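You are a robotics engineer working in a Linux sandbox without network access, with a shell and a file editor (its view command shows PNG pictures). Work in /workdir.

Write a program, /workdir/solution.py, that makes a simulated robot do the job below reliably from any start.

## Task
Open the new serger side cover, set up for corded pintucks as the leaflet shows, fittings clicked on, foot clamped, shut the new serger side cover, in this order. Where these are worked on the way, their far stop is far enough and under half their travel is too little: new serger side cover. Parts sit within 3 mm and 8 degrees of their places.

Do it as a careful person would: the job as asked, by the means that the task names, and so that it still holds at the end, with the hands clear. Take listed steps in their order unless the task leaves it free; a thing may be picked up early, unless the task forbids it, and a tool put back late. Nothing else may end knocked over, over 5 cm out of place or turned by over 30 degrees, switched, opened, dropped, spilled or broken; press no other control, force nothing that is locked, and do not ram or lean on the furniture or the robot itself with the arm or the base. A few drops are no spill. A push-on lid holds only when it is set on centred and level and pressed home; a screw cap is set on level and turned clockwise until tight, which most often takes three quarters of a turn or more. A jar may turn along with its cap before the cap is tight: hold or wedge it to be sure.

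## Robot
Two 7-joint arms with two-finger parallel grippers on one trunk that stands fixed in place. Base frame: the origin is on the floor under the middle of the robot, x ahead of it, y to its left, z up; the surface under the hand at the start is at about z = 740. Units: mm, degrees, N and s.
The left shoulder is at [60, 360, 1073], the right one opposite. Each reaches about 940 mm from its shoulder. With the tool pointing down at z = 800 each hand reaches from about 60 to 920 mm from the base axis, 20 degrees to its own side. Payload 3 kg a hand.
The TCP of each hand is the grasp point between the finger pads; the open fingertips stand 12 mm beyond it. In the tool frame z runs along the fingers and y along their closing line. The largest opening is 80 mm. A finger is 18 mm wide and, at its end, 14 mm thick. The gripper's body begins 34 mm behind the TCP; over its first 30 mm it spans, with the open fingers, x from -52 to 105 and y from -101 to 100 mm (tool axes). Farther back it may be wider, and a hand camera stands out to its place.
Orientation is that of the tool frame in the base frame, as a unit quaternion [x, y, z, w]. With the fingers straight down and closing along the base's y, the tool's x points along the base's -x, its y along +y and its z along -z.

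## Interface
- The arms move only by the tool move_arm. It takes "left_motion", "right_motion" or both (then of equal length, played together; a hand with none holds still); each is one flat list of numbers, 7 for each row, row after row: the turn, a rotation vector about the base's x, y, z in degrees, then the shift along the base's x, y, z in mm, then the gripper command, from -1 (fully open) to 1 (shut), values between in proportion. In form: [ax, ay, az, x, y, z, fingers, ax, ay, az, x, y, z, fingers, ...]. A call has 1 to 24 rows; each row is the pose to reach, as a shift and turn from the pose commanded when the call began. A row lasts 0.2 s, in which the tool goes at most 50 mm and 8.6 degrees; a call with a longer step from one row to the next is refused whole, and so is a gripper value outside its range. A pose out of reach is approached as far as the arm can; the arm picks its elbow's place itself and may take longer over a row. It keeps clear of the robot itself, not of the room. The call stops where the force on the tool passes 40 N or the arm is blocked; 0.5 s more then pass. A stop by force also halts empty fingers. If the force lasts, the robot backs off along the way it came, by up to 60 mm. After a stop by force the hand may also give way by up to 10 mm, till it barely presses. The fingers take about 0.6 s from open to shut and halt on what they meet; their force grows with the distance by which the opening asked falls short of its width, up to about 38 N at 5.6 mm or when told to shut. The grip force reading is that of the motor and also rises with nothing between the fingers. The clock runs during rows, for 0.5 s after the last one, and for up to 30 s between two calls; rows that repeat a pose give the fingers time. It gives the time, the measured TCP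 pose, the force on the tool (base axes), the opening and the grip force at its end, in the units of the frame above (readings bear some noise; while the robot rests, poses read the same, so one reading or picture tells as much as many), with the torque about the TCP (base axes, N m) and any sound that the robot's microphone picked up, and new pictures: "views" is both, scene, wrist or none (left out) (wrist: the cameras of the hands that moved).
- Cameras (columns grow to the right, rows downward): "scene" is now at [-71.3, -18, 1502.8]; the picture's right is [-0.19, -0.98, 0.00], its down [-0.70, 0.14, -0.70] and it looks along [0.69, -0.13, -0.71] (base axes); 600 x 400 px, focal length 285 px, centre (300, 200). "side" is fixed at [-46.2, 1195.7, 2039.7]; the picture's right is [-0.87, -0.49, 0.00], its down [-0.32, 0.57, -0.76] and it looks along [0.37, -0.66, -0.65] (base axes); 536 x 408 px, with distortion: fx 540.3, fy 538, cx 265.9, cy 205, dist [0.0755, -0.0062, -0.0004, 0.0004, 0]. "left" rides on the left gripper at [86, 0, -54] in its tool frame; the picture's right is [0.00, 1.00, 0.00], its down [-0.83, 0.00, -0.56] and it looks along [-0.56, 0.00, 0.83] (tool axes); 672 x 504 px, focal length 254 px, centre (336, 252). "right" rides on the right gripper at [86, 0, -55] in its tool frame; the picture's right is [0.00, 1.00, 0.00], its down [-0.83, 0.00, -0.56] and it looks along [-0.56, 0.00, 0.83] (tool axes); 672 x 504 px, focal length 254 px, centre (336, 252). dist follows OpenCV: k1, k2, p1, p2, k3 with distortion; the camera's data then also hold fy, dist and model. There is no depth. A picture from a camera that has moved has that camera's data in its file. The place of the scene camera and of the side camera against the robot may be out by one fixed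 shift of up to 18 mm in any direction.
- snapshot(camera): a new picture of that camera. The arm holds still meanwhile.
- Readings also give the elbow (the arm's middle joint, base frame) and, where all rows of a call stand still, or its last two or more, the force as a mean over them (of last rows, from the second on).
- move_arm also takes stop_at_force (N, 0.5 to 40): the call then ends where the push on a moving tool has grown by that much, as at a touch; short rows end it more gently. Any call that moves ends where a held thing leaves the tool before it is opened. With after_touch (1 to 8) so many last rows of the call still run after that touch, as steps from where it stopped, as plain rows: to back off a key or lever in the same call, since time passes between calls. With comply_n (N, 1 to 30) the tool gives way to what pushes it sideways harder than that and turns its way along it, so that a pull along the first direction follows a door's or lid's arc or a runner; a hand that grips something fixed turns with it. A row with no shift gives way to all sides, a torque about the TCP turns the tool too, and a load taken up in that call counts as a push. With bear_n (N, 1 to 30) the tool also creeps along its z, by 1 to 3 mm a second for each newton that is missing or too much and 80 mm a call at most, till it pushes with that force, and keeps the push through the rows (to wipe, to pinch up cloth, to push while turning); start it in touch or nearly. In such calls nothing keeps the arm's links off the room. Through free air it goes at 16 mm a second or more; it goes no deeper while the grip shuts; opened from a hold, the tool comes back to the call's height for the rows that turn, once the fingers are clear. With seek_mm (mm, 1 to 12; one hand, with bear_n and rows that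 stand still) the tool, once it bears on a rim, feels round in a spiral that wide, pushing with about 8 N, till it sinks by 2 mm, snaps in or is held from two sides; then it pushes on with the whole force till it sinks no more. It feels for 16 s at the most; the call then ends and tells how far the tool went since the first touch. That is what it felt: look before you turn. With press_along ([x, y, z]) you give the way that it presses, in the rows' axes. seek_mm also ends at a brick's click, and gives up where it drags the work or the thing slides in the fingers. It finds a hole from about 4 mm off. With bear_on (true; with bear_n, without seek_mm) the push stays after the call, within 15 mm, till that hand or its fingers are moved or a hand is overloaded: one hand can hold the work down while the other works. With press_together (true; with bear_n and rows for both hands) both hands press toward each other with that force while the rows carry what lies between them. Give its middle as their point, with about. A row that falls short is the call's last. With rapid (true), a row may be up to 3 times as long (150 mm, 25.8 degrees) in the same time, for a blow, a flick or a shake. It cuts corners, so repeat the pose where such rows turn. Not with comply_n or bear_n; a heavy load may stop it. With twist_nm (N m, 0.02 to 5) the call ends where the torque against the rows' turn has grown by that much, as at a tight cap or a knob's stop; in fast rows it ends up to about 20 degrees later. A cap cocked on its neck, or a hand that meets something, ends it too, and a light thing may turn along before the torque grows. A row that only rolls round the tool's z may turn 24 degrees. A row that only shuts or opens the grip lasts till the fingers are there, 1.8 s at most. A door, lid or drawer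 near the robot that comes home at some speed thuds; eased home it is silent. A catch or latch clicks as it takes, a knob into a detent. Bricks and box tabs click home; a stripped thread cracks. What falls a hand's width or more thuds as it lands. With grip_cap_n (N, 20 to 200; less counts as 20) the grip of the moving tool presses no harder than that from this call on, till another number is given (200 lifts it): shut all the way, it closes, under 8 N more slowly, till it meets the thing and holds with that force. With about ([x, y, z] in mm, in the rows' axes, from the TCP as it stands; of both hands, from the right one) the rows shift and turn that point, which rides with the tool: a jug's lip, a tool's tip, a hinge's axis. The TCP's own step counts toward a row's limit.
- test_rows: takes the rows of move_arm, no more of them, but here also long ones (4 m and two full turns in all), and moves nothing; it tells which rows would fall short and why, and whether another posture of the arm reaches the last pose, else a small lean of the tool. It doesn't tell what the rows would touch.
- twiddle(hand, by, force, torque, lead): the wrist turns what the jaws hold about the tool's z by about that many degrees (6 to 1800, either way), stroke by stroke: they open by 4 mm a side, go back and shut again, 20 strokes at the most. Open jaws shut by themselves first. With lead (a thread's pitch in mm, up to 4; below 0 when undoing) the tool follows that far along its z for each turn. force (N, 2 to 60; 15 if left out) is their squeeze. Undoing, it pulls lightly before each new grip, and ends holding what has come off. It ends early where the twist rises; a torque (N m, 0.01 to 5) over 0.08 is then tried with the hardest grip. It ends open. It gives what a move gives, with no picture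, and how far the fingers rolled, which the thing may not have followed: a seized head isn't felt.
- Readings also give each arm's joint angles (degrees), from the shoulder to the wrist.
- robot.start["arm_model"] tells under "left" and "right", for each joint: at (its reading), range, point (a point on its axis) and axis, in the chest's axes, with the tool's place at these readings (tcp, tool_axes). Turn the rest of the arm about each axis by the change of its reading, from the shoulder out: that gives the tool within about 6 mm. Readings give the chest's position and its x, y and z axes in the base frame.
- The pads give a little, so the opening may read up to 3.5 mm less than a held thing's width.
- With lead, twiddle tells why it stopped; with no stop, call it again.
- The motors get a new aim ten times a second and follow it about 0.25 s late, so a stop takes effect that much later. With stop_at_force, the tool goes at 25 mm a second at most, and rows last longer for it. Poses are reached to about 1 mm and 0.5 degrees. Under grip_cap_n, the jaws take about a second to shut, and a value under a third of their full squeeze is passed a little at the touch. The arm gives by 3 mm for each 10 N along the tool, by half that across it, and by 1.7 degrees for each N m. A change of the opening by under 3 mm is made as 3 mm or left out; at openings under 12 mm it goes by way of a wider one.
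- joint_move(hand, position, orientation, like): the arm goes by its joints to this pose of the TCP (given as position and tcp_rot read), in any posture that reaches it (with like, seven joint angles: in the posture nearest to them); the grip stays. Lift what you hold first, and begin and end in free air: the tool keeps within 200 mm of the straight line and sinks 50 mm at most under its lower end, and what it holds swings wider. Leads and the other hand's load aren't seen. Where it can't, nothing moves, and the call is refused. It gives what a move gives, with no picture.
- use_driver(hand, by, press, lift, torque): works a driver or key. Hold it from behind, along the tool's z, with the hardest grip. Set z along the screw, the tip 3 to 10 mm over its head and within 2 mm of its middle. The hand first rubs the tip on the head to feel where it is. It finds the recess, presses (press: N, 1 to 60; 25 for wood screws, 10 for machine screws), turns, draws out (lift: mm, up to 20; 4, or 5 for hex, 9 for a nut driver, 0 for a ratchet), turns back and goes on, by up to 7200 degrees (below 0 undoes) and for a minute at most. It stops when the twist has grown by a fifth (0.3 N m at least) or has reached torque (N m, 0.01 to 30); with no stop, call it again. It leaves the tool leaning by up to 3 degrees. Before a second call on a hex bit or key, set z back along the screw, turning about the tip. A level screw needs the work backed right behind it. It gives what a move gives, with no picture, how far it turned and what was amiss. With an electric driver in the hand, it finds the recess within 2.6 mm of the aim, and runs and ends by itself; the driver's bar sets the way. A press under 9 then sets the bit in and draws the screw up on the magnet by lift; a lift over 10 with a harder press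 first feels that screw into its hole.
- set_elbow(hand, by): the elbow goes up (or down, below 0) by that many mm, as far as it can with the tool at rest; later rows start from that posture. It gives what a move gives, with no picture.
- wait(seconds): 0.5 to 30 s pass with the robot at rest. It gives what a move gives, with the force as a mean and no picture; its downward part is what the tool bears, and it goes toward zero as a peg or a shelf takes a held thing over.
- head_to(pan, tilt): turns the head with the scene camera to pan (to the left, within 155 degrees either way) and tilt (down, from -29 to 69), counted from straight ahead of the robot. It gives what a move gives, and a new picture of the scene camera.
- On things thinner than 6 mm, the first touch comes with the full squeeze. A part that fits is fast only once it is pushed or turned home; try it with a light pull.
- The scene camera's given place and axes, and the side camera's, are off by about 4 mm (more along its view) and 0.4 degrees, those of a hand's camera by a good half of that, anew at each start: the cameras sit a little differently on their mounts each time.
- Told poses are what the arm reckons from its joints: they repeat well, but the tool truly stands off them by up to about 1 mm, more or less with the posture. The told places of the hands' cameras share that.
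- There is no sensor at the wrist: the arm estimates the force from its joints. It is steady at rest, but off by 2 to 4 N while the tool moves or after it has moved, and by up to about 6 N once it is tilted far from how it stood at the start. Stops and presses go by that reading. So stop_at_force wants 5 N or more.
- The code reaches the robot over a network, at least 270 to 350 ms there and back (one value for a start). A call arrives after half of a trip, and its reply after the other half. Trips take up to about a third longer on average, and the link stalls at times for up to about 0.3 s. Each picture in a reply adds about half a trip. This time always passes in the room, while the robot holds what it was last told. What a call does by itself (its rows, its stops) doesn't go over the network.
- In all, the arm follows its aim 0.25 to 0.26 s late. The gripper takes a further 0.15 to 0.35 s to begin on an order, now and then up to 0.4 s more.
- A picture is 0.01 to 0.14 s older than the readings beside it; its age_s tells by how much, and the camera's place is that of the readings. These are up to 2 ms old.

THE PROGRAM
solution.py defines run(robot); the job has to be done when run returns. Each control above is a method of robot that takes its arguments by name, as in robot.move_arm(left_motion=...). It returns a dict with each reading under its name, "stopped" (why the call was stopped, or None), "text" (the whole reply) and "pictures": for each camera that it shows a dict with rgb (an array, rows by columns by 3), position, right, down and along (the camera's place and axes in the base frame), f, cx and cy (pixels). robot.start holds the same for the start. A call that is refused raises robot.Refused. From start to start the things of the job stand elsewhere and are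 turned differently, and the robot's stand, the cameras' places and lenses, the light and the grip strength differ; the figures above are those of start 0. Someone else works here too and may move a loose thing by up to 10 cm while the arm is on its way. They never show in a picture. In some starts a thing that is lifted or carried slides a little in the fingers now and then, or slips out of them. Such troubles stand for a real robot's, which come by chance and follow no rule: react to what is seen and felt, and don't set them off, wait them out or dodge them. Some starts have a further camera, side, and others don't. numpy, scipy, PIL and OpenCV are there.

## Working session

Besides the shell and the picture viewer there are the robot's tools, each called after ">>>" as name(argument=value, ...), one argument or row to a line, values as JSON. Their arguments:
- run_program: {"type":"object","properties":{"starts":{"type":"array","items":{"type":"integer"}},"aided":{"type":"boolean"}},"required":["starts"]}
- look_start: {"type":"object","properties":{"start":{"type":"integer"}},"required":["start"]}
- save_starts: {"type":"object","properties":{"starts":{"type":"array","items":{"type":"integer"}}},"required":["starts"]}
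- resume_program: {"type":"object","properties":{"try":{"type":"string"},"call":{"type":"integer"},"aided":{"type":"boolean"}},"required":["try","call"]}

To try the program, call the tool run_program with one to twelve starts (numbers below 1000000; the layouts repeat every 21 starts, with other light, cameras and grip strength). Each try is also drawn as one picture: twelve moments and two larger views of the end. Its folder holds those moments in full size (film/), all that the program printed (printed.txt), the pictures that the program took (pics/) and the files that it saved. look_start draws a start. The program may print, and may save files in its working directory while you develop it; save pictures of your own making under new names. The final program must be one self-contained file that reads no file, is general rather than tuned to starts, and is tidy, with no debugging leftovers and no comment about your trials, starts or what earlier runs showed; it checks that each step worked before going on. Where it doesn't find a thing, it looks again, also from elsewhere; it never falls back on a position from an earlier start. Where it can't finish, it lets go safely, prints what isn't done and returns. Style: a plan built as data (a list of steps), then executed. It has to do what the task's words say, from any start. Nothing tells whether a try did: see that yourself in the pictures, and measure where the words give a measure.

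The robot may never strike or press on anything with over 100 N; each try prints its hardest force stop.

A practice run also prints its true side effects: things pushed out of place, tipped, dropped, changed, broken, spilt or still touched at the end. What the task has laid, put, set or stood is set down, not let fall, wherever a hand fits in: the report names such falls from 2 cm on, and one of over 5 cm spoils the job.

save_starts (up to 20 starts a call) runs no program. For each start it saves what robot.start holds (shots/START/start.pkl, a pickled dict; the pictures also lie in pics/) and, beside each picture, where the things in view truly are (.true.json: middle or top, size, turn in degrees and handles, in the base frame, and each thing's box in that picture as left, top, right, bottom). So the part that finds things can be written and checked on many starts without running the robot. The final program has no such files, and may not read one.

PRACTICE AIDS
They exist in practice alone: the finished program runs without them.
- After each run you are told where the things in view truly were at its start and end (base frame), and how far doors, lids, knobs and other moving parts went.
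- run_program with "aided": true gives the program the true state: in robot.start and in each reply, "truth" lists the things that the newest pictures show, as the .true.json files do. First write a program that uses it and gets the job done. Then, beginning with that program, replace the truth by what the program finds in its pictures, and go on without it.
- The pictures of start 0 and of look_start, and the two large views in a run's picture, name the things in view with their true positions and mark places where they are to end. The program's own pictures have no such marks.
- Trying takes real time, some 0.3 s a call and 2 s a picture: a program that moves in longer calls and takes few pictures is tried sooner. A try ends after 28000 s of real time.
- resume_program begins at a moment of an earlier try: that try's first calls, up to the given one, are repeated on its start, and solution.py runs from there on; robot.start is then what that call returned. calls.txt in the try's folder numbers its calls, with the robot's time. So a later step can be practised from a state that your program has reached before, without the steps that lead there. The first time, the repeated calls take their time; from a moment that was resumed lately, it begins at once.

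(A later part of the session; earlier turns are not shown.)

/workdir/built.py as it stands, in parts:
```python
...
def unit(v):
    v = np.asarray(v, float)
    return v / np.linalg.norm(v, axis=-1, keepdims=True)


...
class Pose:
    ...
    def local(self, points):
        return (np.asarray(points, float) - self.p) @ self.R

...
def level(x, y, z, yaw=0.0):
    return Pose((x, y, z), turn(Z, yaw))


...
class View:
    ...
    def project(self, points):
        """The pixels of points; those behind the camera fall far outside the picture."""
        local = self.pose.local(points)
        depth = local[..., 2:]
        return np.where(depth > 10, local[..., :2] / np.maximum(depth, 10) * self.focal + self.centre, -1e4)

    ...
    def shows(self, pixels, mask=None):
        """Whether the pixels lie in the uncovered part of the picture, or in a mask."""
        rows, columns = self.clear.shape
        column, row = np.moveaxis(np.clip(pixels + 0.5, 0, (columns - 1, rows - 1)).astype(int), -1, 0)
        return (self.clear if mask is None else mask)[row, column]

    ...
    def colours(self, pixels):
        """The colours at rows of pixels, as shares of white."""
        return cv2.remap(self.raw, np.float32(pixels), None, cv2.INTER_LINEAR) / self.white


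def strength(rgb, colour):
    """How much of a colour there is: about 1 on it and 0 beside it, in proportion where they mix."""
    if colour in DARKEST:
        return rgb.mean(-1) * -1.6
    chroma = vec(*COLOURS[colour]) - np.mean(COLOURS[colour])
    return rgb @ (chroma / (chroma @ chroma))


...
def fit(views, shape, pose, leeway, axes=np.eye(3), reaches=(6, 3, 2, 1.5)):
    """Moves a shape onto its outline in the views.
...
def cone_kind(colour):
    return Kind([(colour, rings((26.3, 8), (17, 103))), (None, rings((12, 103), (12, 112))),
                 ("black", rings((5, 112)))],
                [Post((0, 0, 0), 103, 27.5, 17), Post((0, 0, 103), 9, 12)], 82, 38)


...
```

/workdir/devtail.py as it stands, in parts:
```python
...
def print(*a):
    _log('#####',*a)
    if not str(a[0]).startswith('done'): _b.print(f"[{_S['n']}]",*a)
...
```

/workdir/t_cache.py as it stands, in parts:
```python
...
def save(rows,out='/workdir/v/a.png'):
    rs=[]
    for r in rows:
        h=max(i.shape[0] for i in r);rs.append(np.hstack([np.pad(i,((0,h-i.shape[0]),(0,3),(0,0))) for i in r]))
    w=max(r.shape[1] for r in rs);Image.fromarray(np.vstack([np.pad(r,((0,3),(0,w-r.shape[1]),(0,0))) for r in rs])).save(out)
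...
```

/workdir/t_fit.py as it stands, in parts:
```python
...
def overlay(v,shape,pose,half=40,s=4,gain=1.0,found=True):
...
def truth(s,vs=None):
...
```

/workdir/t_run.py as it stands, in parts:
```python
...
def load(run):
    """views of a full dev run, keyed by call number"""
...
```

```bash
cd /workdir && cat src/k_job.py devtail.py t_run.py
```

```text
# ---------------------------------------------------------------- the steps

FOOT_READY, FOOT_SEAT, GUIDE_SEAT = (-60.8, -70.4, BED), (-29.5, -70.4, BED), (-74.2, -66.7, 849.0)
BAR_DEPTH = 35.0


class Job(Worker):
    """Each step raises Trouble unless it has seen, felt or heard that it worked, and may then be begun anew."""

    def survey(self):
        hands = self.left, self.right
        for hand in hands:
            self.park(hand)
        views = self.look_round(*hands)
        found = calibrate(hands, views)
        missing = self.bench.find_all(views)
        if missing and missing != ["foot"]:
            raise Trouble(f"not found: {', '.join(missing)}")
        self.bench.map_clutter(views, found)

    def inspect(self, *parts):
        """Takes a close look at the foot or the guide with the left hand."""
        hand, known = self.left, next(part for part in parts if part.pose)
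        self.open_to(hand, OPEN)
        self.park(self.right)
        outlooks = (placed(pointing(azimuth, tilt), known.pose.p, (35, 0, distance))
                    for distance in (75, 120) for azimuth in (0, -45, -90) for tilt in (0, 15))
        if not any(self.try_travel(hand, outlook) for outlook in outlooks):
            raise Trouble(f"no way to look at the {known.name}")
        view, centre = hand.look(), known.pose.p
        for part in parts:
            if not (part.pose and self.bench.measure(part, [view]) or self.bench.find(part, [view], around(centre, 130, 2))):
                part.pose = None
                raise Trouble(f"the {part.name} isn't to be seen")
        return view

    def look_at_plate(self, hand):
        self.open_to(hand, OPEN)
        self.travel(hand, self.on_serger(-115, -70, 925, 0, 0, (0, 0, 0)))
        return hand.look()

    def lay_foot(self):
        hand, foot = self.left, self.parts["foot"]
        self.inspect(*(part for part in (self.parts["guide"], foot) if part.loose))
        low = -2.5 if foot.pose.p[2] > TABLE + 10 and foot.pose.p[2] < BED - 10 else 1.0
        pose = foot.pose @ placed(pointing(90, 30), vec(0, -8, low), PAD_TIP)
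        self.open_to(hand, 34)
        self.travel(hand, pose.shifted(45 * Z), [pose])
        hand.go_exactly(hand.aim)
        self.take(hand, foot, pose)
        hand.must_go(pose.shifted(45 * Z), step=10)
        goal = self.bench.serger @ level(*FOOT_READY, -90) @ self.hold.pose.inverse()
        back = self.bench.serger.R @ vec(-15, 0, 20)
        self.travel(hand, goal.shifted(back), [goal])
        self.hold.check()
        self.set_down(goal, 7, 4)
        self.let_go(28, hand.pose.shifted(back))
        foot.pose = self.bench.serger @ level(*FOOT_READY, -90)
        if not self.bench.measure(foot, [self.look_at_plate(hand)]):
            foot.pose = None
            raise Trouble("the foot isn't on the needle plate")

    def stage_guide(self):
        hand, guide = self.left, self.parts["guide"]
        self.inspect(guide)
        base, solids = guide.pose.at((3, 0, 0)), self.obstacles(hand, "guide", "table")
        pose = max((GUIDE.grasp(base, guide.pose.yaw, tilt) for tilt in (0, 8, 16, 24)),
                   key=lambda pose: clearance(solids, carried(hand_balls(26), pose), ROOMY))
        self.open_to(hand, 26)
        self.travel(hand, pose.shifted(45 * Z), [pose])
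        hand.go_exactly(hand.aim)
        self.take(hand, guide, pose)
        hand.must_go(pose.shifted(45 * Z), step=10)
        for place in self.bench.free_places((-80, 220), (140, 400), (-10, 260)):
            stand = Pose(place, self.bench.serger.R @ turn(Z, -100))
            goal, again = stand @ self.hold.pose.inverse(), self.tube_grasp(stand, 6.4)
            if hand.arm_room(solids, [again.shifted(40 * Z), again]) > ROOMY and \
                    self.try_travel(hand, goal.shifted(35 * Z), [goal]):
                break
        else:
            raise Trouble("no free place for the guide")
        self.hold.check()
        self.set_down(goal, 7)
        self.let_go(26, hand.pose.shifted(45 * Z))
        self.confirm(hand, guide, stand, 12)

    def cover_grasp(self, angle):
        handle = self.bench.cover_frame(angle).at((-29.5, 5.5, 83))
        return placed(pointing(self.bench.serger.yaw + 90, angle / 5 - 80), handle, (7, 0, 8))

    def swing_cover(self, angle):
        hand, start, heard = self.left, self.bench.cover, len(self.rig.sounds)
        arc = [self.cover_grasp(a) for a in np.linspace(start, angle + 3, int(abs(angle - start) / 2) + 2)]
        self.open_to(hand, 56)
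        self.travel(hand, arc[0].backed(45), arc)
        with self.reaching_in(hand):
            hand.touch(arc[0], 5, 9)
            self.close_on(hand, "cover's handle", 40)
            hand.play(arc[1:] + arc[-1:])
            for beyond in range(1, -11, -2) if angle == 0 else ():
                if self.rig.heard(heard) or not hand.go(self.cover_grasp(beyond), step=1.5):
                    break
            self.bench.cover = float(min(np.arange(0, COVER_TRAVEL + 1),
                                         key=lambda a: np.linalg.norm(self.cover_grasp(a).p - hand.pose.p)))
            if hand.gap < 30 or abs(self.bench.cover - angle) > 4 or angle == 0 and not self.rig.heard(heard):
                raise Trouble("the cover hasn't come along")
        self.bench.cover = angle

    def slide_foot(self):
        foot, seat = self.parts["foot"], self.bench.serger @ level(*FOOT_SEAT, -90)
        grasp = placed(pointing(90, 48), vec(0, -16, 1.3), PAD_TIP)
        hand = self.handiest([foot.pose @ grasp, seat @ grasp])
        if not self.bench.measure(foot, [self.look_at_plate(hand)]):
            raise Trouble("the foot isn't on the needle plate")
        pose, back = foot.pose @ grasp, self.bench.serger.R @ vec(-25, 0, 15)
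        self.open_to(hand, 30)
        self.travel(hand, pose.shifted(back), [pose])
        hand.go_exactly(pose.shifted(4 * Z), step=8)
        hand.touch(pose.shifted(-4 * Z), 1)
        grasp.p[2] += hand.pose.p[2] - pose.p[2] + 0.3
        goal = seat @ grasp
        with self.reaching_in(hand, goal.shifted(back)):
            hand.go_exactly(foot.pose @ grasp)
            self.close_on(hand, "foot", FOOT.gap)
            hand.go_exactly(goal.shifted(-20 * self.bench.serger.R[:, 0]), step=2, stop_at_force=15)
            hand.go_exactly(goal, step=1.5, stop_at_force=15)
        foot.pose = seat
        self.bench.measure(foot, [self.look_at_plate(hand)])

    def lever_push(self, angle, lift=0.0):
        u, _, z = Pose(LEVER_PIVOT, turn(Y, -angle)).at((-23, 0, 0))
        return self.on_serger(u - 10, 37.2, z + 8 + lift, 90, -78, (-9, 0, 12))

    def clamp_foot(self):
        hand, aside = self.left, 35 * self.bench.serger.R[:, 1]
        self.open_to(hand, 0)
        self.travel(hand, self.lever_push(0, 12).shifted(aside), [self.lever_push(0), self.lever_push(60)])
        hand.go_exactly(self.lever_push(0, 6), step=6, stop_at_force=9)
        heard = len(self.rig.sounds)
        with self.reaching_in(hand, self.lever_push(45, 6), self.lever_push(45, 8).shifted(aside)):
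            hand.play([self.lever_push(angle) for angle in range(0, 41, 3)])
            for angle in range(45, 90, 6):
                clicked = self.rig.heard(heard)
                if not hand.go(self.lever_push(angle), step=1.3) or clicked:
                    break
        if not self.rig.heard(heard):
            raise Trouble("the lever hasn't clicked down")
        self.parts["foot"].loose = False

    @staticmethod
    def tube_grasp(guide, height):
        return guide @ placed(pointing(90, 28), vec(4, -2.5, height), PAD_TIP)

    def seat_guide(self):
        hand, guide = self.left, self.parts["guide"]
        seat = self.bench.serger @ level(*GUIDE_SEAT, -90)
        self.inspect(guide)
        pose = self.tube_grasp(guide.pose, 6.4)
        self.open_to(hand, 14)
        self.travel(hand, pose.shifted(25 * Z), [pose])
        self.bench.measure(guide, [hand.look()])
        pose = self.tube_grasp(guide.pose, 6.4)
        hand.go_exactly(pose.shifted(11 * Z), step=8)
        hand.must_go(pose.shifted(3 * Z), step=4)
        hand.touch(pose.shifted(-4 * Z), 0.7, 5)
        height = 6.7 + hand.pose.p[2] - pose.p[2]
        with self.reaching_in(hand, pose.shifted(25 * Z)):
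            if abs(height - 6.7) > 2.5:
                raise Trouble("the fingers don't come down beside the guide's tube")
            hand.go(self.tube_grasp(guide.pose, height))
            self.close_on(hand, "guide", 9.5)
            self.hold = Hold(hand, guide)
        hand.must_go(pose.shifted(40 * Z), step=10)
        goal = self.tube_grasp(seat, height)
        self.travel(hand, goal.shifted(25 * Z), [goal])
        self.hold.check()
        for offset in ((0, 0), (-1.5, 0), (1.5, 0), (0, 1.5), (-2.5, 1), (2.5, 1)):
            shift = self.bench.serger.R @ vec(*offset, 0)
            if self.set_down(goal.shifted(shift), 9) < 3.5:
                break
        else:
            raise Trouble("the guide doesn't go into its pocket")
        self.let_go(16, hand.pose.shifted(22 * Z))
        hand.grip(0)
        top = self.on_serger(*self.bench.serger.local(seat.at((4, 0, 15.5)) + shift), 0, 28)
        hand.go_exactly(top.shifted(5 * Z), step=5)
        with self.reaching_in(hand, top.shifted(25 * Z)):
            hand.touch(top.shifted(-4 * Z), 1, 5)
            if not hand.press():
                raise Trouble("the guide hasn't snapped in")
        guide.pose, guide.loose = seat, False

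    def mount(self, names, pin, height, snaps=False):
        """Puts one of the named parts on a pin."""
        parts = [self.parts[name] for name in names if self.parts[name].loose]
        if any(part.pose is None for part in parts):
            raise Trouble(f"the {parts[0].name} isn't to be seen")
        part = None
        while part not in parts:
            part, legs = Chooser(self.bench, (self.right, self.left)).next_move(parts, self.bench.seat(pin, height))
            for take, leave in legs:
                snapped = self.carry(part, take, leave, snaps and leave.spot.ground[0] == f"pin {pin}")
        if snaps and not snapped:
            raise Trouble(f"the {part.name} hasn't snapped on")
        part.loose = False

    def raise_bar(self):
        bar = self.parts["bar"]
        mast = Spot(self.bench.serger @ level(*MAST, MAST_TOP - BAR_DEPTH), ("mast",), BAR_DEPTH + 18)
        part = None
        while part is not bar:
            part, legs = Chooser(self.bench, (self.right, self.left)).next_move([bar], mast)
            for take, leave in legs:
                self.carry(part, take, leave)
        bar.pose = level(*mast.pose.p, bar.pose.yaw)

    def see_bar(self):
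        """Measures how the bar is turned in the mast, from below."""
        hand, bar = self.right, self.parts["bar"]
        base, yaw = bar.pose.p, bar.pose.yaw
        azimuths = sorted(range(-30, 91, 15), key=lambda azimuth: abs(wrapped(azimuth + 180 - hand.aim.yaw)))
        for azimuth in azimuths:
            if self.try_travel(hand, BAR.grasp(base, azimuth, 78).backed(150)):
                score, pose = best_fit([hand.look()], BAR.shape, [level(*base, yaw + by) for by in range(-30, 31, 5)],
                                       (1, 1, 1, 0.5, 0.5, 5), reaches=(10, 6, 3, 2))
                if score > SURE:
                    bar.pose = level(*base, pose.yaw)
                    return wrapped(self.bench.serger.yaw + 90 - pose.yaw)
        raise Trouble("the thread bar isn't to be seen in the mast")

    def bar_arc(self, by):
        """Poses that turn the bar in the mast as much of an angle as the arm can, and the angle that they make."""
        hand, bar = self.right, self.parts["bar"]
        solids, own = self.obstacles(hand, "bar"), hand_balls(BAR.opening)
        for angle in by * vec(1, 0.7, 0.45, 0.25):
            best = (GOOD, None)
            turned = [solid.moved(bar.pose @ level(0, 0, 0, angle)) for solid in BAR.body]
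            for tilt, roll in itertools.product((78, -78), sorted(range(-170, 171, 10), key=abs)):
                arc = [BAR.grasp(bar.pose.p, hand.middle + roll + a, tilt) for a in np.linspace(0, angle, 7)]
                way = [arc[0].backed(45), *arc, arc[-1].backed(45)]
                room = min(ROOMY, *map(hand.chain.spare, way), clearance(solids, [carried(own, p) for p in way]).min(),
                           clearance(bar.solids(), [carried(PALM, p) for p in way[:2]]).min())
                if room > best[0] and abs(roll + angle) < 175:
                    room = min(room, hand.arm_room(solids, way), hand.arm_room(bar.solids(), way[:2]),
                               hand.arm_room(turned, way[-2:]))
                    best = (room, arc) if room > best[0] else best
            if best[1]:
                return best[1], angle
        raise Trouble("no way to turn the thread bar")

    def turn_bar(self):
        hand, bar = self.right, self.parts["bar"]
        self.open_to(hand, BAR.opening)
        for _ in range(7):
            error = self.see_bar()
            arc, angle = self.bar_arc(error)
            self.travel(hand, arc[0].backed(45), arc)
            with self.reaching_in(hand):
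                hand.touch(arc[0], 6, 9)
                self.close_on(hand, "thread bar", BAR.gap)
                hand.play(sweep([hand.aim, *arc], swing=4) + arc[-1:])
                bar.pose = bar.pose @ level(0, 0, 0, wrapped(hand.pose.yaw - arc[0].yaw))
                if abs(error) < 4 and hand.press():
                    bar.loose = False
            if not bar.loose:
                if abs(self.see_bar()) > 7:
                    raise Trouble("the thread bar has snapped in askew")
                return
        raise Trouble("the thread bar hasn't snapped in")

    def stand_clear(self):
        for hand in (self.left, self.right):
            self.park(hand)


# ---------------------------------------------------------------- the plan

HOLDERS = ("holder 1", "holder 2", "holder 3")
PLAN = [
    ("look the table over", Job.survey),
    ("lay the foot ready on the needle plate", Job.lay_foot),
    ("stand the guide ready, clear of the cover", Job.stage_guide),
    ("open the side cover", Job.swing_cover, COVER_TRAVEL),
    ("slide the foot under the presser bar", Job.slide_foot),
    ("clamp the foot with the lever", Job.clamp_foot),
    ("click the guide into its pocket", Job.seat_guide),
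    ("put a cone holder on the middle pin", Job.mount, HOLDERS, 1, DECK),
    ("put a cone holder on the left pin", Job.mount, HOLDERS, 0, DECK),
    ("put a cone holder on the right pin", Job.mount, HOLDERS, 2, DECK),
    ("put the yellow cone on the middle pin", Job.mount, ["yellow cone"], 1, DECK + 4),
    ("put the orange cone on the left pin", Job.mount, ["orange cone"], 0, DECK + 4),
    ("put the blue cone on the right pin", Job.mount, ["blue cone"], 2, DECK + 4),
    ("put the cord reel on the front pin", Job.mount, ["reel"], 3, DECK),
    ("click the cap on over the reel", Job.mount, ["cap"], 3, DECK + 36, True),
    ("stand the thread bar in the mast", Job.raise_bar),
    ("turn the bar's long arm to the left and click it home", Job.turn_bar),
    ("shut the side cover", Job.swing_cover, 0.0),
    ("take the hands clear", Job.stand_clear)]
TRIES = 5


def carry_out(job, title, action, *arguments):
    """Does one step, beginning anew after each trouble. False if it can't be done."""
    for attempt in range(TRIES):
        try:
            if attempt:
                job.recover()
            action(job, *arguments)
            print(f"done: {title}")
            return True
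        except Trouble as trouble:
            print(f"trouble: {title}: {trouble}")
    return False


def run(robot):
    job = Job(robot)
    for number, step in enumerate(PLAN):
        if not carry_out(job, *step):
            for action in (job.recover, job.stand_clear):
                with contextlib.suppress(Trouble):
                    action()
            print("not done:", "; ".join(title for title, *_ in PLAN[number:]))
            return


# ---- dev logging
import pickle as _pickle, time as _time, traceback as _tb, builtins as _b
_LOG=open('log.txt','w');_VIEWS=[];_S={'n':0,'job':None}
def _r(x,n=1): return np.round(np.asarray(x,float),n).tolist()
def _log(*a):
    j=_S['job'];_b.print(f"[{_S['n']} t{j.rig.reply.get('time',0):.0f}]" if j else '',*a,file=_LOG,flush=True)
def print(*a):
    _log('#####',*a)
    if not str(a[0]).startswith('done'): _b.print(f"[{_S['n']}]",*a)
def tilt_of(R): return math.degrees(math.atan2(-R[2, 0], -R[2, 2]))
Hand.azimuth=lambda self,R: self.middle + wrapped(heading(R[:, 1]) - 90.0 - self.middle)
def _loc(p):
    F=_S['job'].bench.serger
    return _r(F.local(p) if F else p)
def _pp(P):
    if P is None: return None
    F=_S['job'].bench.serger
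    return f"{_loc(P.p)} yaw {wrapped(P.yaw-(F.yaw if F else 0)):.1f} lean {math.degrees(math.acos(min(1,abs(P.R[2,2])))):.1f}"
def _wrap(cls,name,post):
    f=getattr(cls,name)
    def g(self,*a,**k):
        t=_time.process_time();out=f(self,*a,**k);post(self,out,_time.process_time()-t,*a,**k);return out
    setattr(cls,name,g)
_call=Rig.call
def _c(self,control,**k):
    n=len(self.sounds);_S['n']+=1;out=_call(self,control,**k)
    if self.halt or len(self.sounds)>n or control not in('move_arm','joint_move') or 'seek_mm' in k:
        h=self.left if 'left_motion' in k or k.get('hand')=='left' else self.right
        _log('  call',control,h.side,_loc(h.pose.p),'F',_r(h.force),'gap',h.gap,self.sounds[n:],(self.halt or '')[:90],[l for l in out['text'].splitlines() if l.split(':')[0].split('_')[0].split()[0] not in('left','right','time','chest','head','stopped','heard')][:3] if 'seek_mm' in k else '')
    return out
Rig.call=_c
def _look(h,v,t):
    _VIEWS.append(dict(n=_S['n'],side=h.side,tool=(h.pose.p,h.pose.R),gap=h.gap,truth=h.rig.reply.get('truth')));_log('  look',h.side,_loc(h.pose.p),f'az {h.azimuth(h.pose.R):.0f} tilt {tilt_of(h.pose.R):.0f} gap {h.gap}')
_wrap(Hand,'look',_look)
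_wrap(Hand,'touch',lambda h,o,t,*a,**k:_log('  touch short',_r(o),_loc(h.pose.p)))
_wrap(Hand,'press',lambda h,o,t,*a,**k:_log('  press',o,_loc(h.pose.p)))
_wrap(Hand,'grip',lambda h,o,t,*a,**k:_log('  grip',a,h.gap))
_wrap(Hand,'plan',lambda h,o,t,s,g,*a,**k:(o is None or t>2) and _log('  plan',h.side,_loc(g.p),f'az {h.azimuth(g.R):.0f} tilt {tilt_of(g.R):.0f}',o and (len(o),sum(x[2] for x in o)),f'{t:.1f}s',_r(h.joints,0)))
_wrap(Worker,'set_down',lambda w,o,t,*a,**k:_log('  set_down height',_r(o)))
_wrap(Worker,'feel_in',lambda w,o,t,*a,**k:_log('  feel_in height',_r(o)))
_wrap(Bench,'find',lambda b,o,t,p,*a,**k:_log('  find',p.name,o,_pp(p.pose),f'{t:.1f}s'))
_wrap(Bench,'find_serger',lambda b,o,t,*a,**k:_log('  serger',b.serger and (_r(b.serger.p),_r(b.serger.yaw,2))))
_meas=Bench.measure
def _m(b,p,views,*a,**k):
    before=p.pose;o=_meas(b,p,views,*a,**k)
    import sys
    if sys._getframe(1).f_code.co_name!='review' or not o: _log('  measure',sys._getframe(1).f_code.co_name,p.name,o,_pp(p.pose),'by',_r(p.pose.p-before.p),_r(fit(views,p.kind.shape,p.pose,(0,)*6,reaches=(2,))[1],2))
    return o
Bench.measure=_m
_wrap(Hold,'see',lambda h,o,t,v,s:_log('  in hand',o and (_r(o.p-s.p),_r(rotation_vector(o.R@s.R.T)))))
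_wrap(Job,'see_bar',lambda j,o,t:_log('  bar error',_r(o)))
_wrap(Chooser,'next_move',lambda c,o,t,*a:_log('  move',o[0].name,[(a.hand.side,round(tilt_of(a.pose.R)),round(a.hand.azimuth(a.pose.R)),round(a.score),_r(a.loaded,0),round(a.hand.azimuth(b.pose.R)),round(b.score),b.spot.ground[0],b.spot.short) for a,b in o[1]],f'{t:.0f}s'))
_play=Hand.play
def _p(h,poses,**k):
    q0=h.joints;q=h.chain.follow(poses,q0);q=q[0,-1] if len(q) else None
    o=_play(h,poses,**k)
    if o and (q is None or np.abs(q-h.joints).max()>4): _log('  JOINTS',h.side,len(poses),_r(q0,0),'->',_r(h.joints,0),'model',q is not None and _r(q,0))
    return o
Hand.play=_p
_wrap(Hand,'take_route',lambda h,o,t,s,r:np.abs(h.joints-r[-1].posture).max()>4 and _log('  ROUTE END',h.side,_r(h.joints,0),'planned',_r(r[-1].posture,0)))
_init=Job.__init__
def _i(self,robot): _init(self,robot);_S['job']=self
Job.__init__=_i
_run=run
def run(robot):
    try: _run(robot)
    except Exception: _b.print(_tb.format_exc()[-900:]);_log(_tb.format_exc())
    j=_S['job'];F=j.bench.serger
    _pickle.dump(dict(views=_VIEWS,corr={h.side:(h.correction.p,h.correction.R) for h in (j.left,j.right)},serger=F and (F.p,F.R)),open('views.pkl','wb'))
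    _b.print('calls',_S['n'],'cpu',round(_time.process_time()))
from t_fit import *
def load(run):
    """views of a full dev run, keyed by call number"""
    import re
    d=[x for x in glob.glob(f'/workdir/runs/{run}*') if os.path.isdir(x)][0]
    s=int(d.split('start')[1]);rig=Rig(Fake(s%21))
    P=pickle.load(open(d+'/views.pkl','rb'))
    for h in (rig.left,rig.right): h.correction=Pose(*P['corr'][h.side])
    fs=sorted(glob.glob(d+'/pics/*_left.png')+glob.glob(d+'/pics/*_right.png'))[2:]
    assert len(fs)==len(P['views']),(len(fs),len(P['views']))
    class L(dict):
        def __missing__(self,n):
            k=[i for i,v in enumerate(P['views']) if v['n']==n][0];v=P['views'][k]
            self[n]=load_view(rig,fs[k],v['gap'],Pose(*v['tool']));self[n].truth=v.get('truth');self[n].name=str(n);return self[n]
    V=L();V.ns=[v['n'] for v in P['views']]
    return rig,V,(Pose(*P['serger']) if P['serger'] else None),s
```

```bash
cd /workdir && cat t_fit.py && cat lg.sh ed.py && ./lg.sh 032 0 175 275 | cut -c1-220
```

```text
from t_cache import *
SHAPES={'holder':HOLDER.shape,'reel':REEL.shape,'cap':CAP.shape,'foot':FOOT.shape,'guide':GUIDE.shape,'stand':STAND.shape,**{c:cone_kind(c).shape for c in ('orange','yellow','blue')}}
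def overlay(v,shape,pose,half=40,s=4,gain=1.0,found=True):
    c=v.project(pose.at(np.vstack([p for _,p in shape.pieces] or [shape.edges.reshape(-1,3)]))).mean(0).round().astype(int)
    M=np.array([[s,0,-(c[0]-half)*s],[0,s,-(c[1]-half)*s]],float)
    im=cv2.warpAffine(np.uint8(np.clip(v.raw/v.white*220*gain,0,255)),M,(2*half*s,2*half*s),flags=cv2.INTER_CUBIC)
    for col,spots,n in shape.outline(v,pose):
        px=v.project(pose.at(spots))
        if not len(px): continue
        off,clear=edges_near(v,col,px,n,2)
        for p,o,k in zip(px,off,clear):
            q=M@np.r_[p,1];cv2.circle(im,tuple(int(round(x)) for x in q),1 if s>3 else 0,(0,255,0) if k and abs(o)<1.2 else (255,0,255),-1)
    cv2.putText(im,getattr(v,'name',''),(2,10),0,0.35,(255,255,0))
    return im
KIND={'cone holder':'holder','cord reel':'reel','reel cap':'cap','corded tuck foot':'foot','pintuck guide':'guide'}
def truth(s,vs=None):
    out=[]
    for t in things(s):
        if t['name'] in KIND: out.append((KIND[t['name']],level(*t['centre'][:2],t['foot_top_z'][0],t['yaw'])))
        if t['name']=='thread bar':
            B=level(*t['centre'][:2],740,t['yaw']+180);out.append(('stand',Pose(B.at((-40,-6.5,0)),B.R)))
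        if t['name']=='serger cone':
            p=level(*t['centre'][:2],740)
            k=max(('orange','yellow','blue'),key=lambda c:sum(v.tinted(c,p.at((0,0,50))) for v in vs)) if vs else 'cone'
            out.append((k,p))
    return out
if __name__=='__main__':
    import time
    for run in RUNS:
        rig,vs,s=cached(run);line=[]
        for k,p in sorted(truth(s,vs),key=lambda t:t[0]):
            o=k in('foot','guide','stand')
            q,sh=fit(vs,SHAPES[k],p.shifted(vec(3,-3,0)),(10,10,0,0,0,10*o))
            d=q.p-p.p;line.append(f"{k[:3]}({d[0]:.1f},{d[1]:.1f}{f',{wrapped(q.yaw-p.yaw):.0f}' if o else ''}){support(sh)*100:.0f}")
        print(s,' '.join(line))
#!/bin/bash
# lg.sh RUN START [from] [to] : dev log between call numbers
awk -v a=${3:-0} -v b=${4:-99999} '{n=substr($1,2)+0; if($1!~/^\[/||(n>=a&&n<=b))print}' /workdir/runs/$1_start$2/log.txt | uniq | cut -c1-${W:-200}
def sub(f,a,b):
    f='/workdir/'+(f if f.endswith('.py') else [x for x in __import__('glob').glob('/workdir/src/'+f+'*')][0][9:])
    s=open(f).read();assert s.count(a)==1,(f,s.count(a),a);open(f,'w').write(s.replace(a,b))
def between(f,a,b,new):
    """replace from the start of a up to (not including) b"""
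    f='/workdir/'+(f if f.endswith('.py') else [x for x in __import__('glob').glob('/workdir/src/'+f+'*')][0][9:])
    s=open(f).read();assert s.count(a)==1,(f,s.count(a),a);i=s.index(a);j=s.index(b,i+1) if b else len(s);open(f,'w').write(s[:i]+new+s[j:])
[175 t370]   press True [-71.5, -70.5, 878.7]
[176 t372]   grip (0,) 0.0
[177 t373] ##### done: click the guide into its pocket
[177 t373]   move holder 1 [('right', 10, 55, 12, [[0.0, 0.0, 160.0]], -85, 12, 'pin 1', 0.0)] 2s
[178 t377]   grip (37.5,) 37.6
[186 t392]   look right [-175.3, -565.5, 927.9] az 55 tilt 10 gap 37.6
[186 t392]   measure review yellow cone False [-62.0, -630.4, 740.0] yaw -20.0 lean 0.0 by [0.0, 0.0, 0.0] [0.59]
[186 t392]   find yellow cone False [-62.0, -630.4, 740.0] yaw -20.0 lean 0.0 0.1s
[188 t395]   look right [-175.9, -565.6, 839.0] az 55 tilt 10 gap 37.6
[188 t395]   measure review yellow cone False [-62.0, -630.4, 740.0] yaw -20.0 lean 0.0 by [0.0, 0.0, 0.0] [0.41]
[188 t395]   find yellow cone True [-76.0, -629.2, 740.0] yaw -20.0 lean 0.0 0.1s
[188 t395] ##### trouble: put a cone holder on the middle pin: no longer in its place: yellow cone
[188 t395]   move holder 1 [('right', 10, 55, 12, [[0.0, 0.0, 160.0]], -85, 12, 'pin 1', 0.0)] 2s
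[190 t400]   look right [-175.5, -565.4, 928.6] az 55 tilt 10 gap 37.6
[190 t400]   measure review yellow cone False [-76.0, -629.2, 740.0] yaw -20.0 lean 0.0 by [0.0, 0.0, 0.0] [0.42]
[190 t400]   find yellow cone False [-76.0, -629.2, 740.0] yaw -20.0 lean 0.0 0.1s
[192 t403]   look right [-175.3, -565.4, 838.5] az 55 tilt 10 gap 37.6
[192 t403]   measure review yellow cone False [-76.0, -629.2, 740.0] yaw -20.0 lean 0.0 by [0.0, 0.0, 0.0] [0.69]
[192 t403]   find yellow cone True [-75.8, -629.2, 740.0] yaw -20.0 lean 0.0 0.1s
[192 t403]   measure approach holder 1 True [-174.2, -564.7, 740.0] yaw -20.0 lean 0.0 by [0.5, 0.9, 0.0] [1.0]
[192 t403]   measure approach holder 1 True [-174.3, -564.8, 740.0] yaw -20.0 lean 0.0 by [-0.1, -0.2, 0.0] [1.0, 1.0]
[193 t406]   touch short 0.5 [-175.1, -565.4, 783.5]
[194 t408]   grip (0,) 25.5
[195 t409]   look right [-175.1, -565.4, 783.5] az 55 tilt 10 gap 25.5
[195 t409]   in hand ([-0.8, -0.2, -0.6], [0.1, -0.4, -0.1])
[202 t427]   look right [152.8, -258.5, 1063.9] az -85 tilt 10 gap 25.5
[202 t427]   in hand ([0.0, -0.5, -0.1], [0.6, -0.2, -0.1])
[205 t434]   call move_arm right [153.1, -257.4, 992.2] F [-0.1, 0.2, 1.0] gap 25.5 [] stopped in row 19 (right hand): the force on the tool changed by as much as was asked; the 
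[205 t434]   touch short 2.7 [153.1, -257.4, 992.2]
[205 t434]   set_down height -0.3
[206 t436]   grip (37.5,) 37.2
[208 t440]   look right [152.8, -257.3, 1063.3] az -85 tilt 10 gap 37.2
[208 t440]   measure confirm holder 1 True [152.9, -258.6, 949.0] yaw -20.0 lean 0.0 by [-0.2, 0.2, 0.0] [0.91]
[208 t440] ##### done: put a cone holder on the middle pin
[208 t440]   move holder 2 [('right', 0, 50, 12, [[0.0, 0.0, 160.0]], 55, 12, 'pin 0', 0.0)] 2s
[213 t453]   look right [-97.5, -470.5, 927.0] az 50 tilt -0 gap 37.2
[213 t453]   measure review yellow cone False [-76.0, -629.2, 740.0] yaw -20.0 lean 0.0 by [0.0, 0.0, 0.0] [0.01]
[213 t453]   find yellow cone False [-76.0, -629.2, 740.0] yaw -20.0 lean 0.0 0.1s
[215 t456]   look right [-96.9, -470.9, 836.9] az 50 tilt 0 gap 37.2
[215 t456]   measure approach holder 2 True [-97.0, -470.7, 740.0] yaw -20.0 lean 0.0 by [0.2, 0.5, 0.0] [0.99]
[215 t456]   measure approach holder 2 True [-97.1, -470.7, 740.0] yaw -20.0 lean 0.0 by [-0.1, -0.0, 0.0] [1.0, 1.0]
[216 t460]   touch short 0.6 [-96.7, -470.6, 782.4]
[217 t461]   grip (0,) 25.5
[218 t462]   look right [-96.7, -470.5, 782.3] az 50 tilt -0 gap 25.5
[218 t462]   in hand ([-3.7, -0.0, 3.7], [-0.3, -4.0, -0.0])
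[224 t476]   look right [152.9, -186.5, 1061.9] az 55 tilt -0 gap 25.5
[224 t476]   in hand ([3.3, 1.1, -4.5], [-1.0, 3.2, -0.1])
[227 t484]   call move_arm right [153.6, -185.4, 991.9] F [-0.6, 1.3, 0.8] gap 25.5 [] stopped in row 18 (right hand): the force on the tool changed by as much as was asked; the 
[228 t485]   call move_arm right [153.5, -185.6, 991.9] F [-0.6, 1.0, 1.8] gap 25.5 [] stopped in row 3 (right hand): the force on the tool changed by as much as was asked; the  
[228 t485]   touch short 8.2 [153.5, -185.6, 991.9]
[228 t485]   set_down height 5.1
[229 t486]   grip (37.5,) 37.2
[231 t490]   look right [154.4, -186.4, 1062.9] az 55 tilt 3 gap 37.2
[231 t490]   measure confirm holder 2 True [153.6, -186.0, 949.0] yaw -20.0 lean 0.0 by [0.3, 0.9, 0.0] [0.91]
[231 t490] ##### done: put a cone holder on the left pin
[231 t490]   move holder 3 [('right', 40, 95, 8, [[-39.0, -22.0, 4.0], [-39.0, -22.0, 164.0]], 105, 12, 'pin 2', 0.0)] 1s
[236 t501]   look right [-36.4, -367.4, 917.4] az 95 tilt 40 gap 37.2
[242 t510]   look right [-36.8, -367.3, 827.0] az 95 tilt 40 gap 37.2
[242 t510]   measure approach holder 3 True [-27.9, -329.9, 740.0] yaw -20.0 lean 0.0 by [-0.9, 1.3, 0.0] [0.84]
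[242 t510]   measure approach holder 3 True [-27.9, -330.6, 740.0] yaw -20.0 lean 0.0 by [0.2, -0.6, 0.0] [0.9, 0.83]
[243 t513]   touch short 0.5 [-28.5, -332.8, 785.3]
[244 t515]   grip (0,) 25.5
[245 t516]   look right [-28.5, -333.0, 785.3] az 95 tilt 40 gap 25.5
[245 t516]   in hand ([-3.4, -0.0, 3.8], [-0.0, -2.4, 0.0])
[251 t530]   look right [148.0, -336.7, 1064.9] az 105 tilt 40 gap 25.1
[251 t530]   in hand ([0.2, -0.1, -0.4], [0.1, 0.4, -0.0])
[254 t538]   call move_arm right [147.3, -336.6, 994.2] F [0.1, 0.1, 1.9] gap 25.1 [] stopped in row 19 (right hand): the force on the tool changed by as much as was asked; the 
[254 t538]   touch short 3.0 [147.3, -336.6, 994.2]
[254 t538]   set_down height -0.1
[255 t539]   grip (37.5,) 37.2
[257 t543]   look right [147.0, -336.8, 1065.0] az 105 tilt 40 gap 37.2
[257 t543]   measure confirm holder 3 True [147.3, -334.4, 949.0] yaw -20.0 lean 0.0 by [-0.6, 0.5, 0.0] [0.82]
[257 t543] ##### done: put a cone holder on the right pin
[257 t543]   move yellow cone [('right', 0, 55, 12, [[0.0, 0.0, 160.0]], 70, 12, 'pin 1', 0.0)] 0s
[258 t545]   grip (50,) 50.2
[260 t549]   look right [-76.0, -629.0, 978.9] az 55 tilt -0 gap 50.2
[260 t549] ##### trouble: put the yellow cone on the middle pin: no longer in its place: yellow cone
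[260 t549]   move yellow cone [('right', 0, 55, 12, [[0.0, 0.0, 160.0]], 70, 12, 'pin 1', 0.0)] 0s
[262 t551]   look right [-62.1, -630.2, 979.4] az 55 tilt -0 gap 50.2
[264 t554]   look right [-62.7, -630.7, 889.0] az 55 tilt -0 gap 50.2
[264 t554]   measure review yellow cone False [-62.9, -630.4, 740.0] yaw -20.0 lean 0.0 by [0.0, 0.0, 0.0] [0.48]
[264 t554]   find yellow cone False [-62.9, -630.4, 740.0] yaw -20.0 lean 0.0 0.1s
[264 t554]   measure approach yellow cone False [-62.9, -630.4, 740.0] yaw -20.0 lean 0.0 by [0.0, 0.0, 0.0] [0.48]
[264 t554] ##### trouble: put the yellow cone on the middle pin: the yellow cone isn't where it was
[265 t556]   grip (80.0,) 79.8
[269 t563]   look left [5.5, 274.3, 1219.6] az -10 tilt 8 gap 79.8
[272 t568]   look left [-123.3, 66.4, 1200.2] az 15 tilt 22 gap 79.8
[274 t572]   ROUTE END left [18.0, 17.0, -11.0, 72.0, 13.0, 109.0, 29.0] planned [22.0, 17.0, -16.0, 73.0, 14.0, 109.0, 28.0]
[275 t573]   look left [149.8, 116.2, 1220.4] az 20 tilt -20 gap 79.8
```

```bash
cd /workdir && export OMP_NUM_THREADS=1 && grep -n "def save" -A8 t_*.py dev.py | head -30; cat > /tmp/a.py <<'E'
import sys;sys.path.insert(0,'/workdir')
from t_run import *
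rig,V,F,s=load('032_start0')
y=cone_kind('yellow').shape
P=F@level(-62,-630.4,740)
ims=[]
for n in (186,188,260,264):
    v=V[n];ims.append(cv2.resize(overlay(v,y,P,110,2),(440,440)))
save([ims[:2],ims[2:]])
E
python /tmp/a.py
```

```text
t_cache.py:26:def save(rows,out='/workdir/v/a.png'):
t_cache.py-27-    rs=[]
t_cache.py-28-    for r in rows:
t_cache.py-29-        h=max(i.shape[0] for i in r);rs.append(np.hstack([np.pad(i,((0,h-i.shape[0]),(0,3),(0,0))) for i in r]))
t_cache.py-30-    w=max(r.shape[1] for r in rs);Image.fromarray(np.vstack([np.pad(r,((0,3),(0,w-r.shape[1]),(0,0))) for r in rs])).save(out)
t_cache.py-31-def med(ims):
t_cache.py-32-    import warnings;warnings.simplefilter('ignore')
t_cache.py-33-    h=ims[0].shape[0];out=[]
t_cache.py-34-    for r in range(0,h,16):
```

View /workdir/v/a.png

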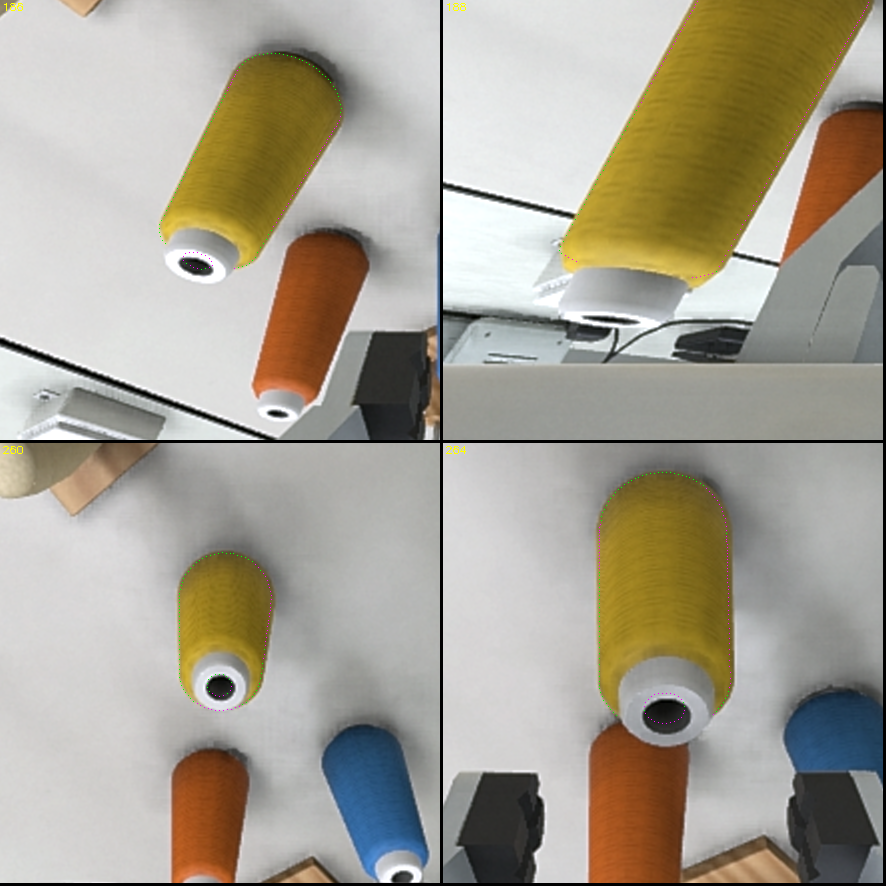

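```bash
cd /workdir && export OMP_NUM_THREADS=1 && cat t_shape.py | head -40; cat > /tmp/a.py <<'E'
import sys;sys.path.insert(0,'/workdir')
from t_run import *
rig,V,F,s=load('032_start0')
print(V.ns)
T=dict((k,p) for k,p in truth(0,[V[n] for n in V.ns[:11]]))
for c in ('yellow','orange','blue'):
  P=T[c];print(c,F.local(P.p))
  y=cone_kind(c).shape
  rows=[]
  vs=[V[n] for n in (186,188,190,192,213,215,260,262,264)]
  P,sh=fit(vs,y,P,(5,5,0,0,0,0));print(F.local(P.p),np.round(sh,2))
  for v in vs:
    # radial profile: for heights z, find silhouette radius
    d=(v.pose.p-P.p)*(1,1,0)
    for z in range(4,110,4):
        rs=[]
        for sg in (1,-1):
            c0=P.p+z*Z;to=unit((v.pose.p-c0));side=unit(np.cross(Z,to))*sg
            if abs(to[2])>0.85: continue
            r0=np.interp(z,(8,103),(26.3,17))
            pts=c0+np.outer(np.arange(r0-5,r0+5,0.1),side)
            px=v.project(pts)
            if not v.shows(px).all() or np.linalg.norm(px[0]-px[-1])<10: continue
            a=strength(v.colours(px[None])[0],c)
            if a[:10].mean()<0.4 or a[-10:].mean()>0.15: continue
            k=np.argmax(a<a[:10].mean()/2);rs.append(r0-5+0.1*k)
        if len(rs)==2: rows.append((z,np.mean(rs)))
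  rows=np.array(rows).reshape(-1,2)
  print([(int(z),round(np.median(rows[rows[:,0]==z,1]),1)) for z in np.unique(rows[:,0])])
E
python /tmp/a.py | sed 's/np.float64//g'
```

```text
from t_fit import *
from scipy.optimize import least_squares
np.set_printoptions(linewidth=200,suppress=True)
def refine(make,par,data,its=(4,3,2,2,1.5,1.5)):
    par=vec(*par);p0=par.copy()
    for reach in its:
        obs=[];sh=make(par);tot=[0,0]
        for v,pose in data:
            ks=[k for k,(c,_) in enumerate(sh.pieces) if c]
            for k,(c,sp,n) in zip(ks,sh.outline(v,pose)):
                px=v.project(pose.at(sp))
                if not len(px): continue
                m=v.shows(px+2*n)&v.shows(px-2*n)
                if not m.any(): continue
                off,cl=edges_near(v,c,px[m],n[m],reach);tot[0]+=(cl&(abs(off)<1.2)).sum();tot[1]+=m.sum()
                if cl.any(): obs.append((v,pose,k,(px[m]+n[m]*off[:,None])[cl]))
        def res(p):
            sh=make(p);out=[(p-p0)*0.3]
            for v,pose,k,q in obs:
                px=v.project(pose.at(sh.pieces[k][1]));H=px[cv2.convexHull(np.float32(px),returnPoints=False)[:,0]]
                out.append(depth_in(H,q))
            return np.concatenate(out)
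        par=least_squares(res,par,loss='cauchy',f_scale=reach/4,diff_step=1e-3,max_nfev=15).x
    print(np.round(par,1),round(tot[0]/tot[1],2));return par
def guide(p):
    return Shape([("orange", corners((p[0], -p[2], 0), (p[1], p[2], p[3]))), ("orange", np.vstack([corners((p[4], -p[5], p[3]), (p[6], p[5], p[3])),corners((p[7], -p[5], p[8]), (p[9], p[5], p[8]))])),
        ("orange", rings((p[10], -p[11]), (p[10], p[11]))[:, (0, 2, 1)] + (p[12], 0, p[13]))])
def foot(p):
    return Shape([("any", np.vstack([corners((-p[0], p[1], 0), (p[0], p[2], p[3])), corners((-p[0], p[4], p[5]), (p[0], p[4], p[5]+1.5))])),("orange", corners((-p[6], p[7], p[8]), (p[6], p[9], p[10])))])
if __name__=='__main__':
    rig,vs,s=cached('026_start0')
    fs=[f for r in (3,4,5,6) for f in sorted(glob.glob(f'runs/00{r}_start0/pics/*_left.png'))]+['runs/007_start0/pics/001_left.png']
    V=[load_view(rig,f) for f in fs]
    G=level(605,200,756,-81);P=level(593,250,760,-81)
    V=[v for v in V if np.linalg.norm(v.pose.p-G.p)<330 and v.shows(v.project(G.p))]
    for v in V: v.pose=Pose(v.pose.p-vec(1.1,0.5,0.4),v.pose.R)
    print([(v.name,np.round(G.local(v.pose.p)).tolist()) for v in V])
    g2=[load_view(rig,f'runs/007_start0/pics/{n}_left.png',26) for n in('017','018')]+[load_view(rig,'runs/018_start0/pics/125_left.png',14)]
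    for v in g2: v.pose=Pose(v.pose.p-vec(1.1,0.5,0.4),v.pose.R)
    dg=[(v,G) for v in V+g2[:2]]+[(g2[2],level(420,315,740,-90))];df=[(v,P) for v in V]
[4, 6, 9, 12, 14, 18, 20, 23, 25, 28, 30, 36, 48, 54, 64, 69, 78, 81, 87, 102, 127, 140, 146, 153, 162, 186, 188, 190, 192, 195, 202, 208, 213, 215, 218, 224, 231, 236, 242, 245, 251, 257, 260, 262, 264, 269, 272, 275, 278, 280, 285, 287, 290, 292, 295, 297, 300, 302, 306, 309, 312, 315, 317, 322, 324, 327, 329, 332, 334, 337, 339, 343, 346, 349, 352, 354, 359, 361, 364, 366, 369, 371, 374, 376, 380, 383, 386, 389, 391, 396, 399, 402, 404, 407, 409]
yellow [ -61.83728559 -629.76632596  740.        ]
[ -62.52276992 -630.75083247  740.        ] [0.6  0.52 0.62 0.53 0.45 0.68 0.7  0.47]
[(4, (27.4)), (8, (27.6)), (12, (27.4)), (16, (26.8)), (20, (26.4)), (24, (26.0)), (28, (25.6)), (32, (25.3)), (36, (24.8)), (40, (24.4)), (44, (24.0)), (48, (23.5)), (52, (23.1)), (56, (22.7)), (60, (22.3)), (64, (21.9)), (68, (21.4)), (72, (21.0)), (76, (20.5)), (80, (20.1)), (84, (19.7)), (88, (19.2)), (92, (18.7)), (96, (18.2)), (100, (17.9)), (104, (16.8)), (108, (13.0))]
orange [  51.85214134 -565.72950682  740.        ]
[  51.72120878 -566.58055905  740.        ] [0.83 1.   0.82 1.   0.59 0.53 0.85 0.91 0.65]
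[(4, (26.4)), (8, (27.4)), (12, (27.4)), (16, (27.0)), (20, (26.5)), (24, (26.1)), (28, (25.6)), (32, (25.3)), (36, (24.8)), (40, (24.4)), (44, (24.0)), (48, (23.5)), (52, (23.1)), (56, (22.6)), (60, (22.2)), (64, (21.8)), (68, (21.4)), (72, (20.9)), (76, (20.5)), (80, (20.1)), (84, (19.7)), (88, (19.2)), (92, (18.9)), (96, (18.2)), (100, (17.6)), (104, (17.0)), (108, (14.4))]
blue [ -23.95951939 -490.32001074  740.        ]
[ -23.97239753 -490.72823923  740.        ] [0.88 0.98 0.88 1.   0.78 0.4  1.   0.92 0.97]
[(4, (27.5)), (8, (27.6)), (12, (27.3)), (16, (26.8)), (20, (26.5)), (40, (24.3)), (44, (23.9)), (48, (23.4)), (52, (23.0)), (56, (22.6)), (60, (22.2)), (64, (21.7)), (68, (21.0)), (72, (20.8)), (76, (20.2)), (80, (19.9)), (84, (19.4)), (88, (18.9)), (92, (18.4)), (96, (18.2)), (100, (18.0)), (104, (17.6)), (108, (15.8))]
```

```bash
cd /workdir && ls runs/032_start1 | head -20; ls runs | tail -5; ./lg.sh 032 1 100 160 | cut -c1-250; sed -n 138,150p runs/032_start1/calls.txt | cut -c1-400
```

```text
calls.txt
film
film.png
log.txt
pics
printed.txt
solution.py
views.pkl
030_start0
031_start0
031_start1
032_start0
032_start1
[102 t220]   call move_arm right [-80.1, -71.3, 869.5] F [3.4, -0.2, 0.7] gap 30.6 [] stopped in row 9 (right hand): the force on the tool changed by as much as was asked; the  
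[102 t220]   touch short 2.5 [-80.1, -71.3, 869.5]
[105 t225]   grip (0,) 18.0
[109 t233]   grip (30,) 29.9
[111 t237]   grip (80.0,) 79.9
[116 t249]   ROUTE END right [30.0, 4.0, 11.0, 138.0, -2.0, 38.0, 22.0] planned [35.0, 4.0, 6.0, 138.0, -1.0, 38.0, 21.0]
[117 t250]   look right [-115.3, -70.2, 925.3] az 20 tilt -0 gap 79.9
[117 t250]   measure slide_foot foot False [-29.5, -70.4, 855.0] yaw -90.0 lean 0.0 by [0.0, 0.0, 0.0] [0.62]
[117 t250] ##### done: slide the foot under the presser bar
[118 t252]   grip (0,) 0.0
[124 t267]   call move_arm left [-28.0, 46.9, 916.6] F [-0.1, -2.5, 1.3] gap 0.0 ['heard: click']  
[126 t270]   grip (0,) 0.0
[127 t272] ##### done: clamp the foot with the lever
[128 t274]   grip (80.0,) 79.6
[131 t280]   look left [-7.5, 268.2, 814.7] az 0 tilt -0 gap 79.6
[131 t280]   measure inspect guide True [-40.3, 280.1, 740.0] yaw -99.9 lean 0.0 by [-0.1, 0.4, 0.0] [0.96]
[132 t282]   grip (14,) 14.4
[137 t292]   look left [-41.1, 276.6, 786.2] az 10 tilt 28 gap 14.4
[137 t292]   measure seat_guide guide True [-38.1, 279.8, 740.0] yaw -101.1 lean 0.0 by [2.2, 0.4, 0.0] [0.76]
[140 t298]   call move_arm left [-39.3, 275.5, 760.6] F [0.3, 0.2, -0.2] gap 14.4 [] stopped in row 9 (left hand): the force on the tool changed by as much as was asked; the c 
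[140 t298]   touch short 3.4 [-39.3, 275.5, 760.6]
[142 t301]   grip (0,) 9.7
[143 t302]   look left [-39.1, 276.4, 761.6] az 10 tilt 28 gap 9.7
[143 t302]   in hand ([1.7, 0.9, -3.6], [-0.3, -9.0, 0.3])
[145 t307]   call joint_move left [78.3, 264.4, 886.5] F [-1.2, 0.5, -1.8] gap 0.0 [] stopped (left hand): the held thing left the tool; the commanded pose is now the measured  
[145 t307] ##### trouble: click the guide into its pocket: the left hand was stopped: stopped (left hand): the held thing left the tool; the commanded pose is now the measured one
[146 t309]   grip (80.0,) 79.2
[150 t317]   look left [8.0, 273.8, 1219.9] az -10 tilt 8 gap 79.2
[153 t322]   look left [-121.7, 65.7, 1200.0] az 15 tilt 22 gap 79.2
[155 t326]   ROUTE END left [18.0, 17.0, -11.0, 73.0, 13.0, 109.0, 29.0] planned [22.0, 17.0, -16.0, 73.0, 14.0, 109.0, 28.0]
[156 t327]   look left [151.5, 115.1, 1220.1] az 20 tilt -20 gap 79.2
[159 t333]   look left [223.8, 312.1, 1199.8] az -60 tilt 10 gap 79.2
138 293.8 s move_arm
139 295.2 s move_arm
140 297.7 s move_arm
141 299.1 s move_arm
142 300.7 s move_arm
143 301.8 s move_arm
144 304.1 s move_arm
145 307.0 s joint_move
146 309.1 s move_arm
147 311.7 s joint_move
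148 314.1 s joint_move
149 315.9 s joint_move
150 317.0 s move_arm
```

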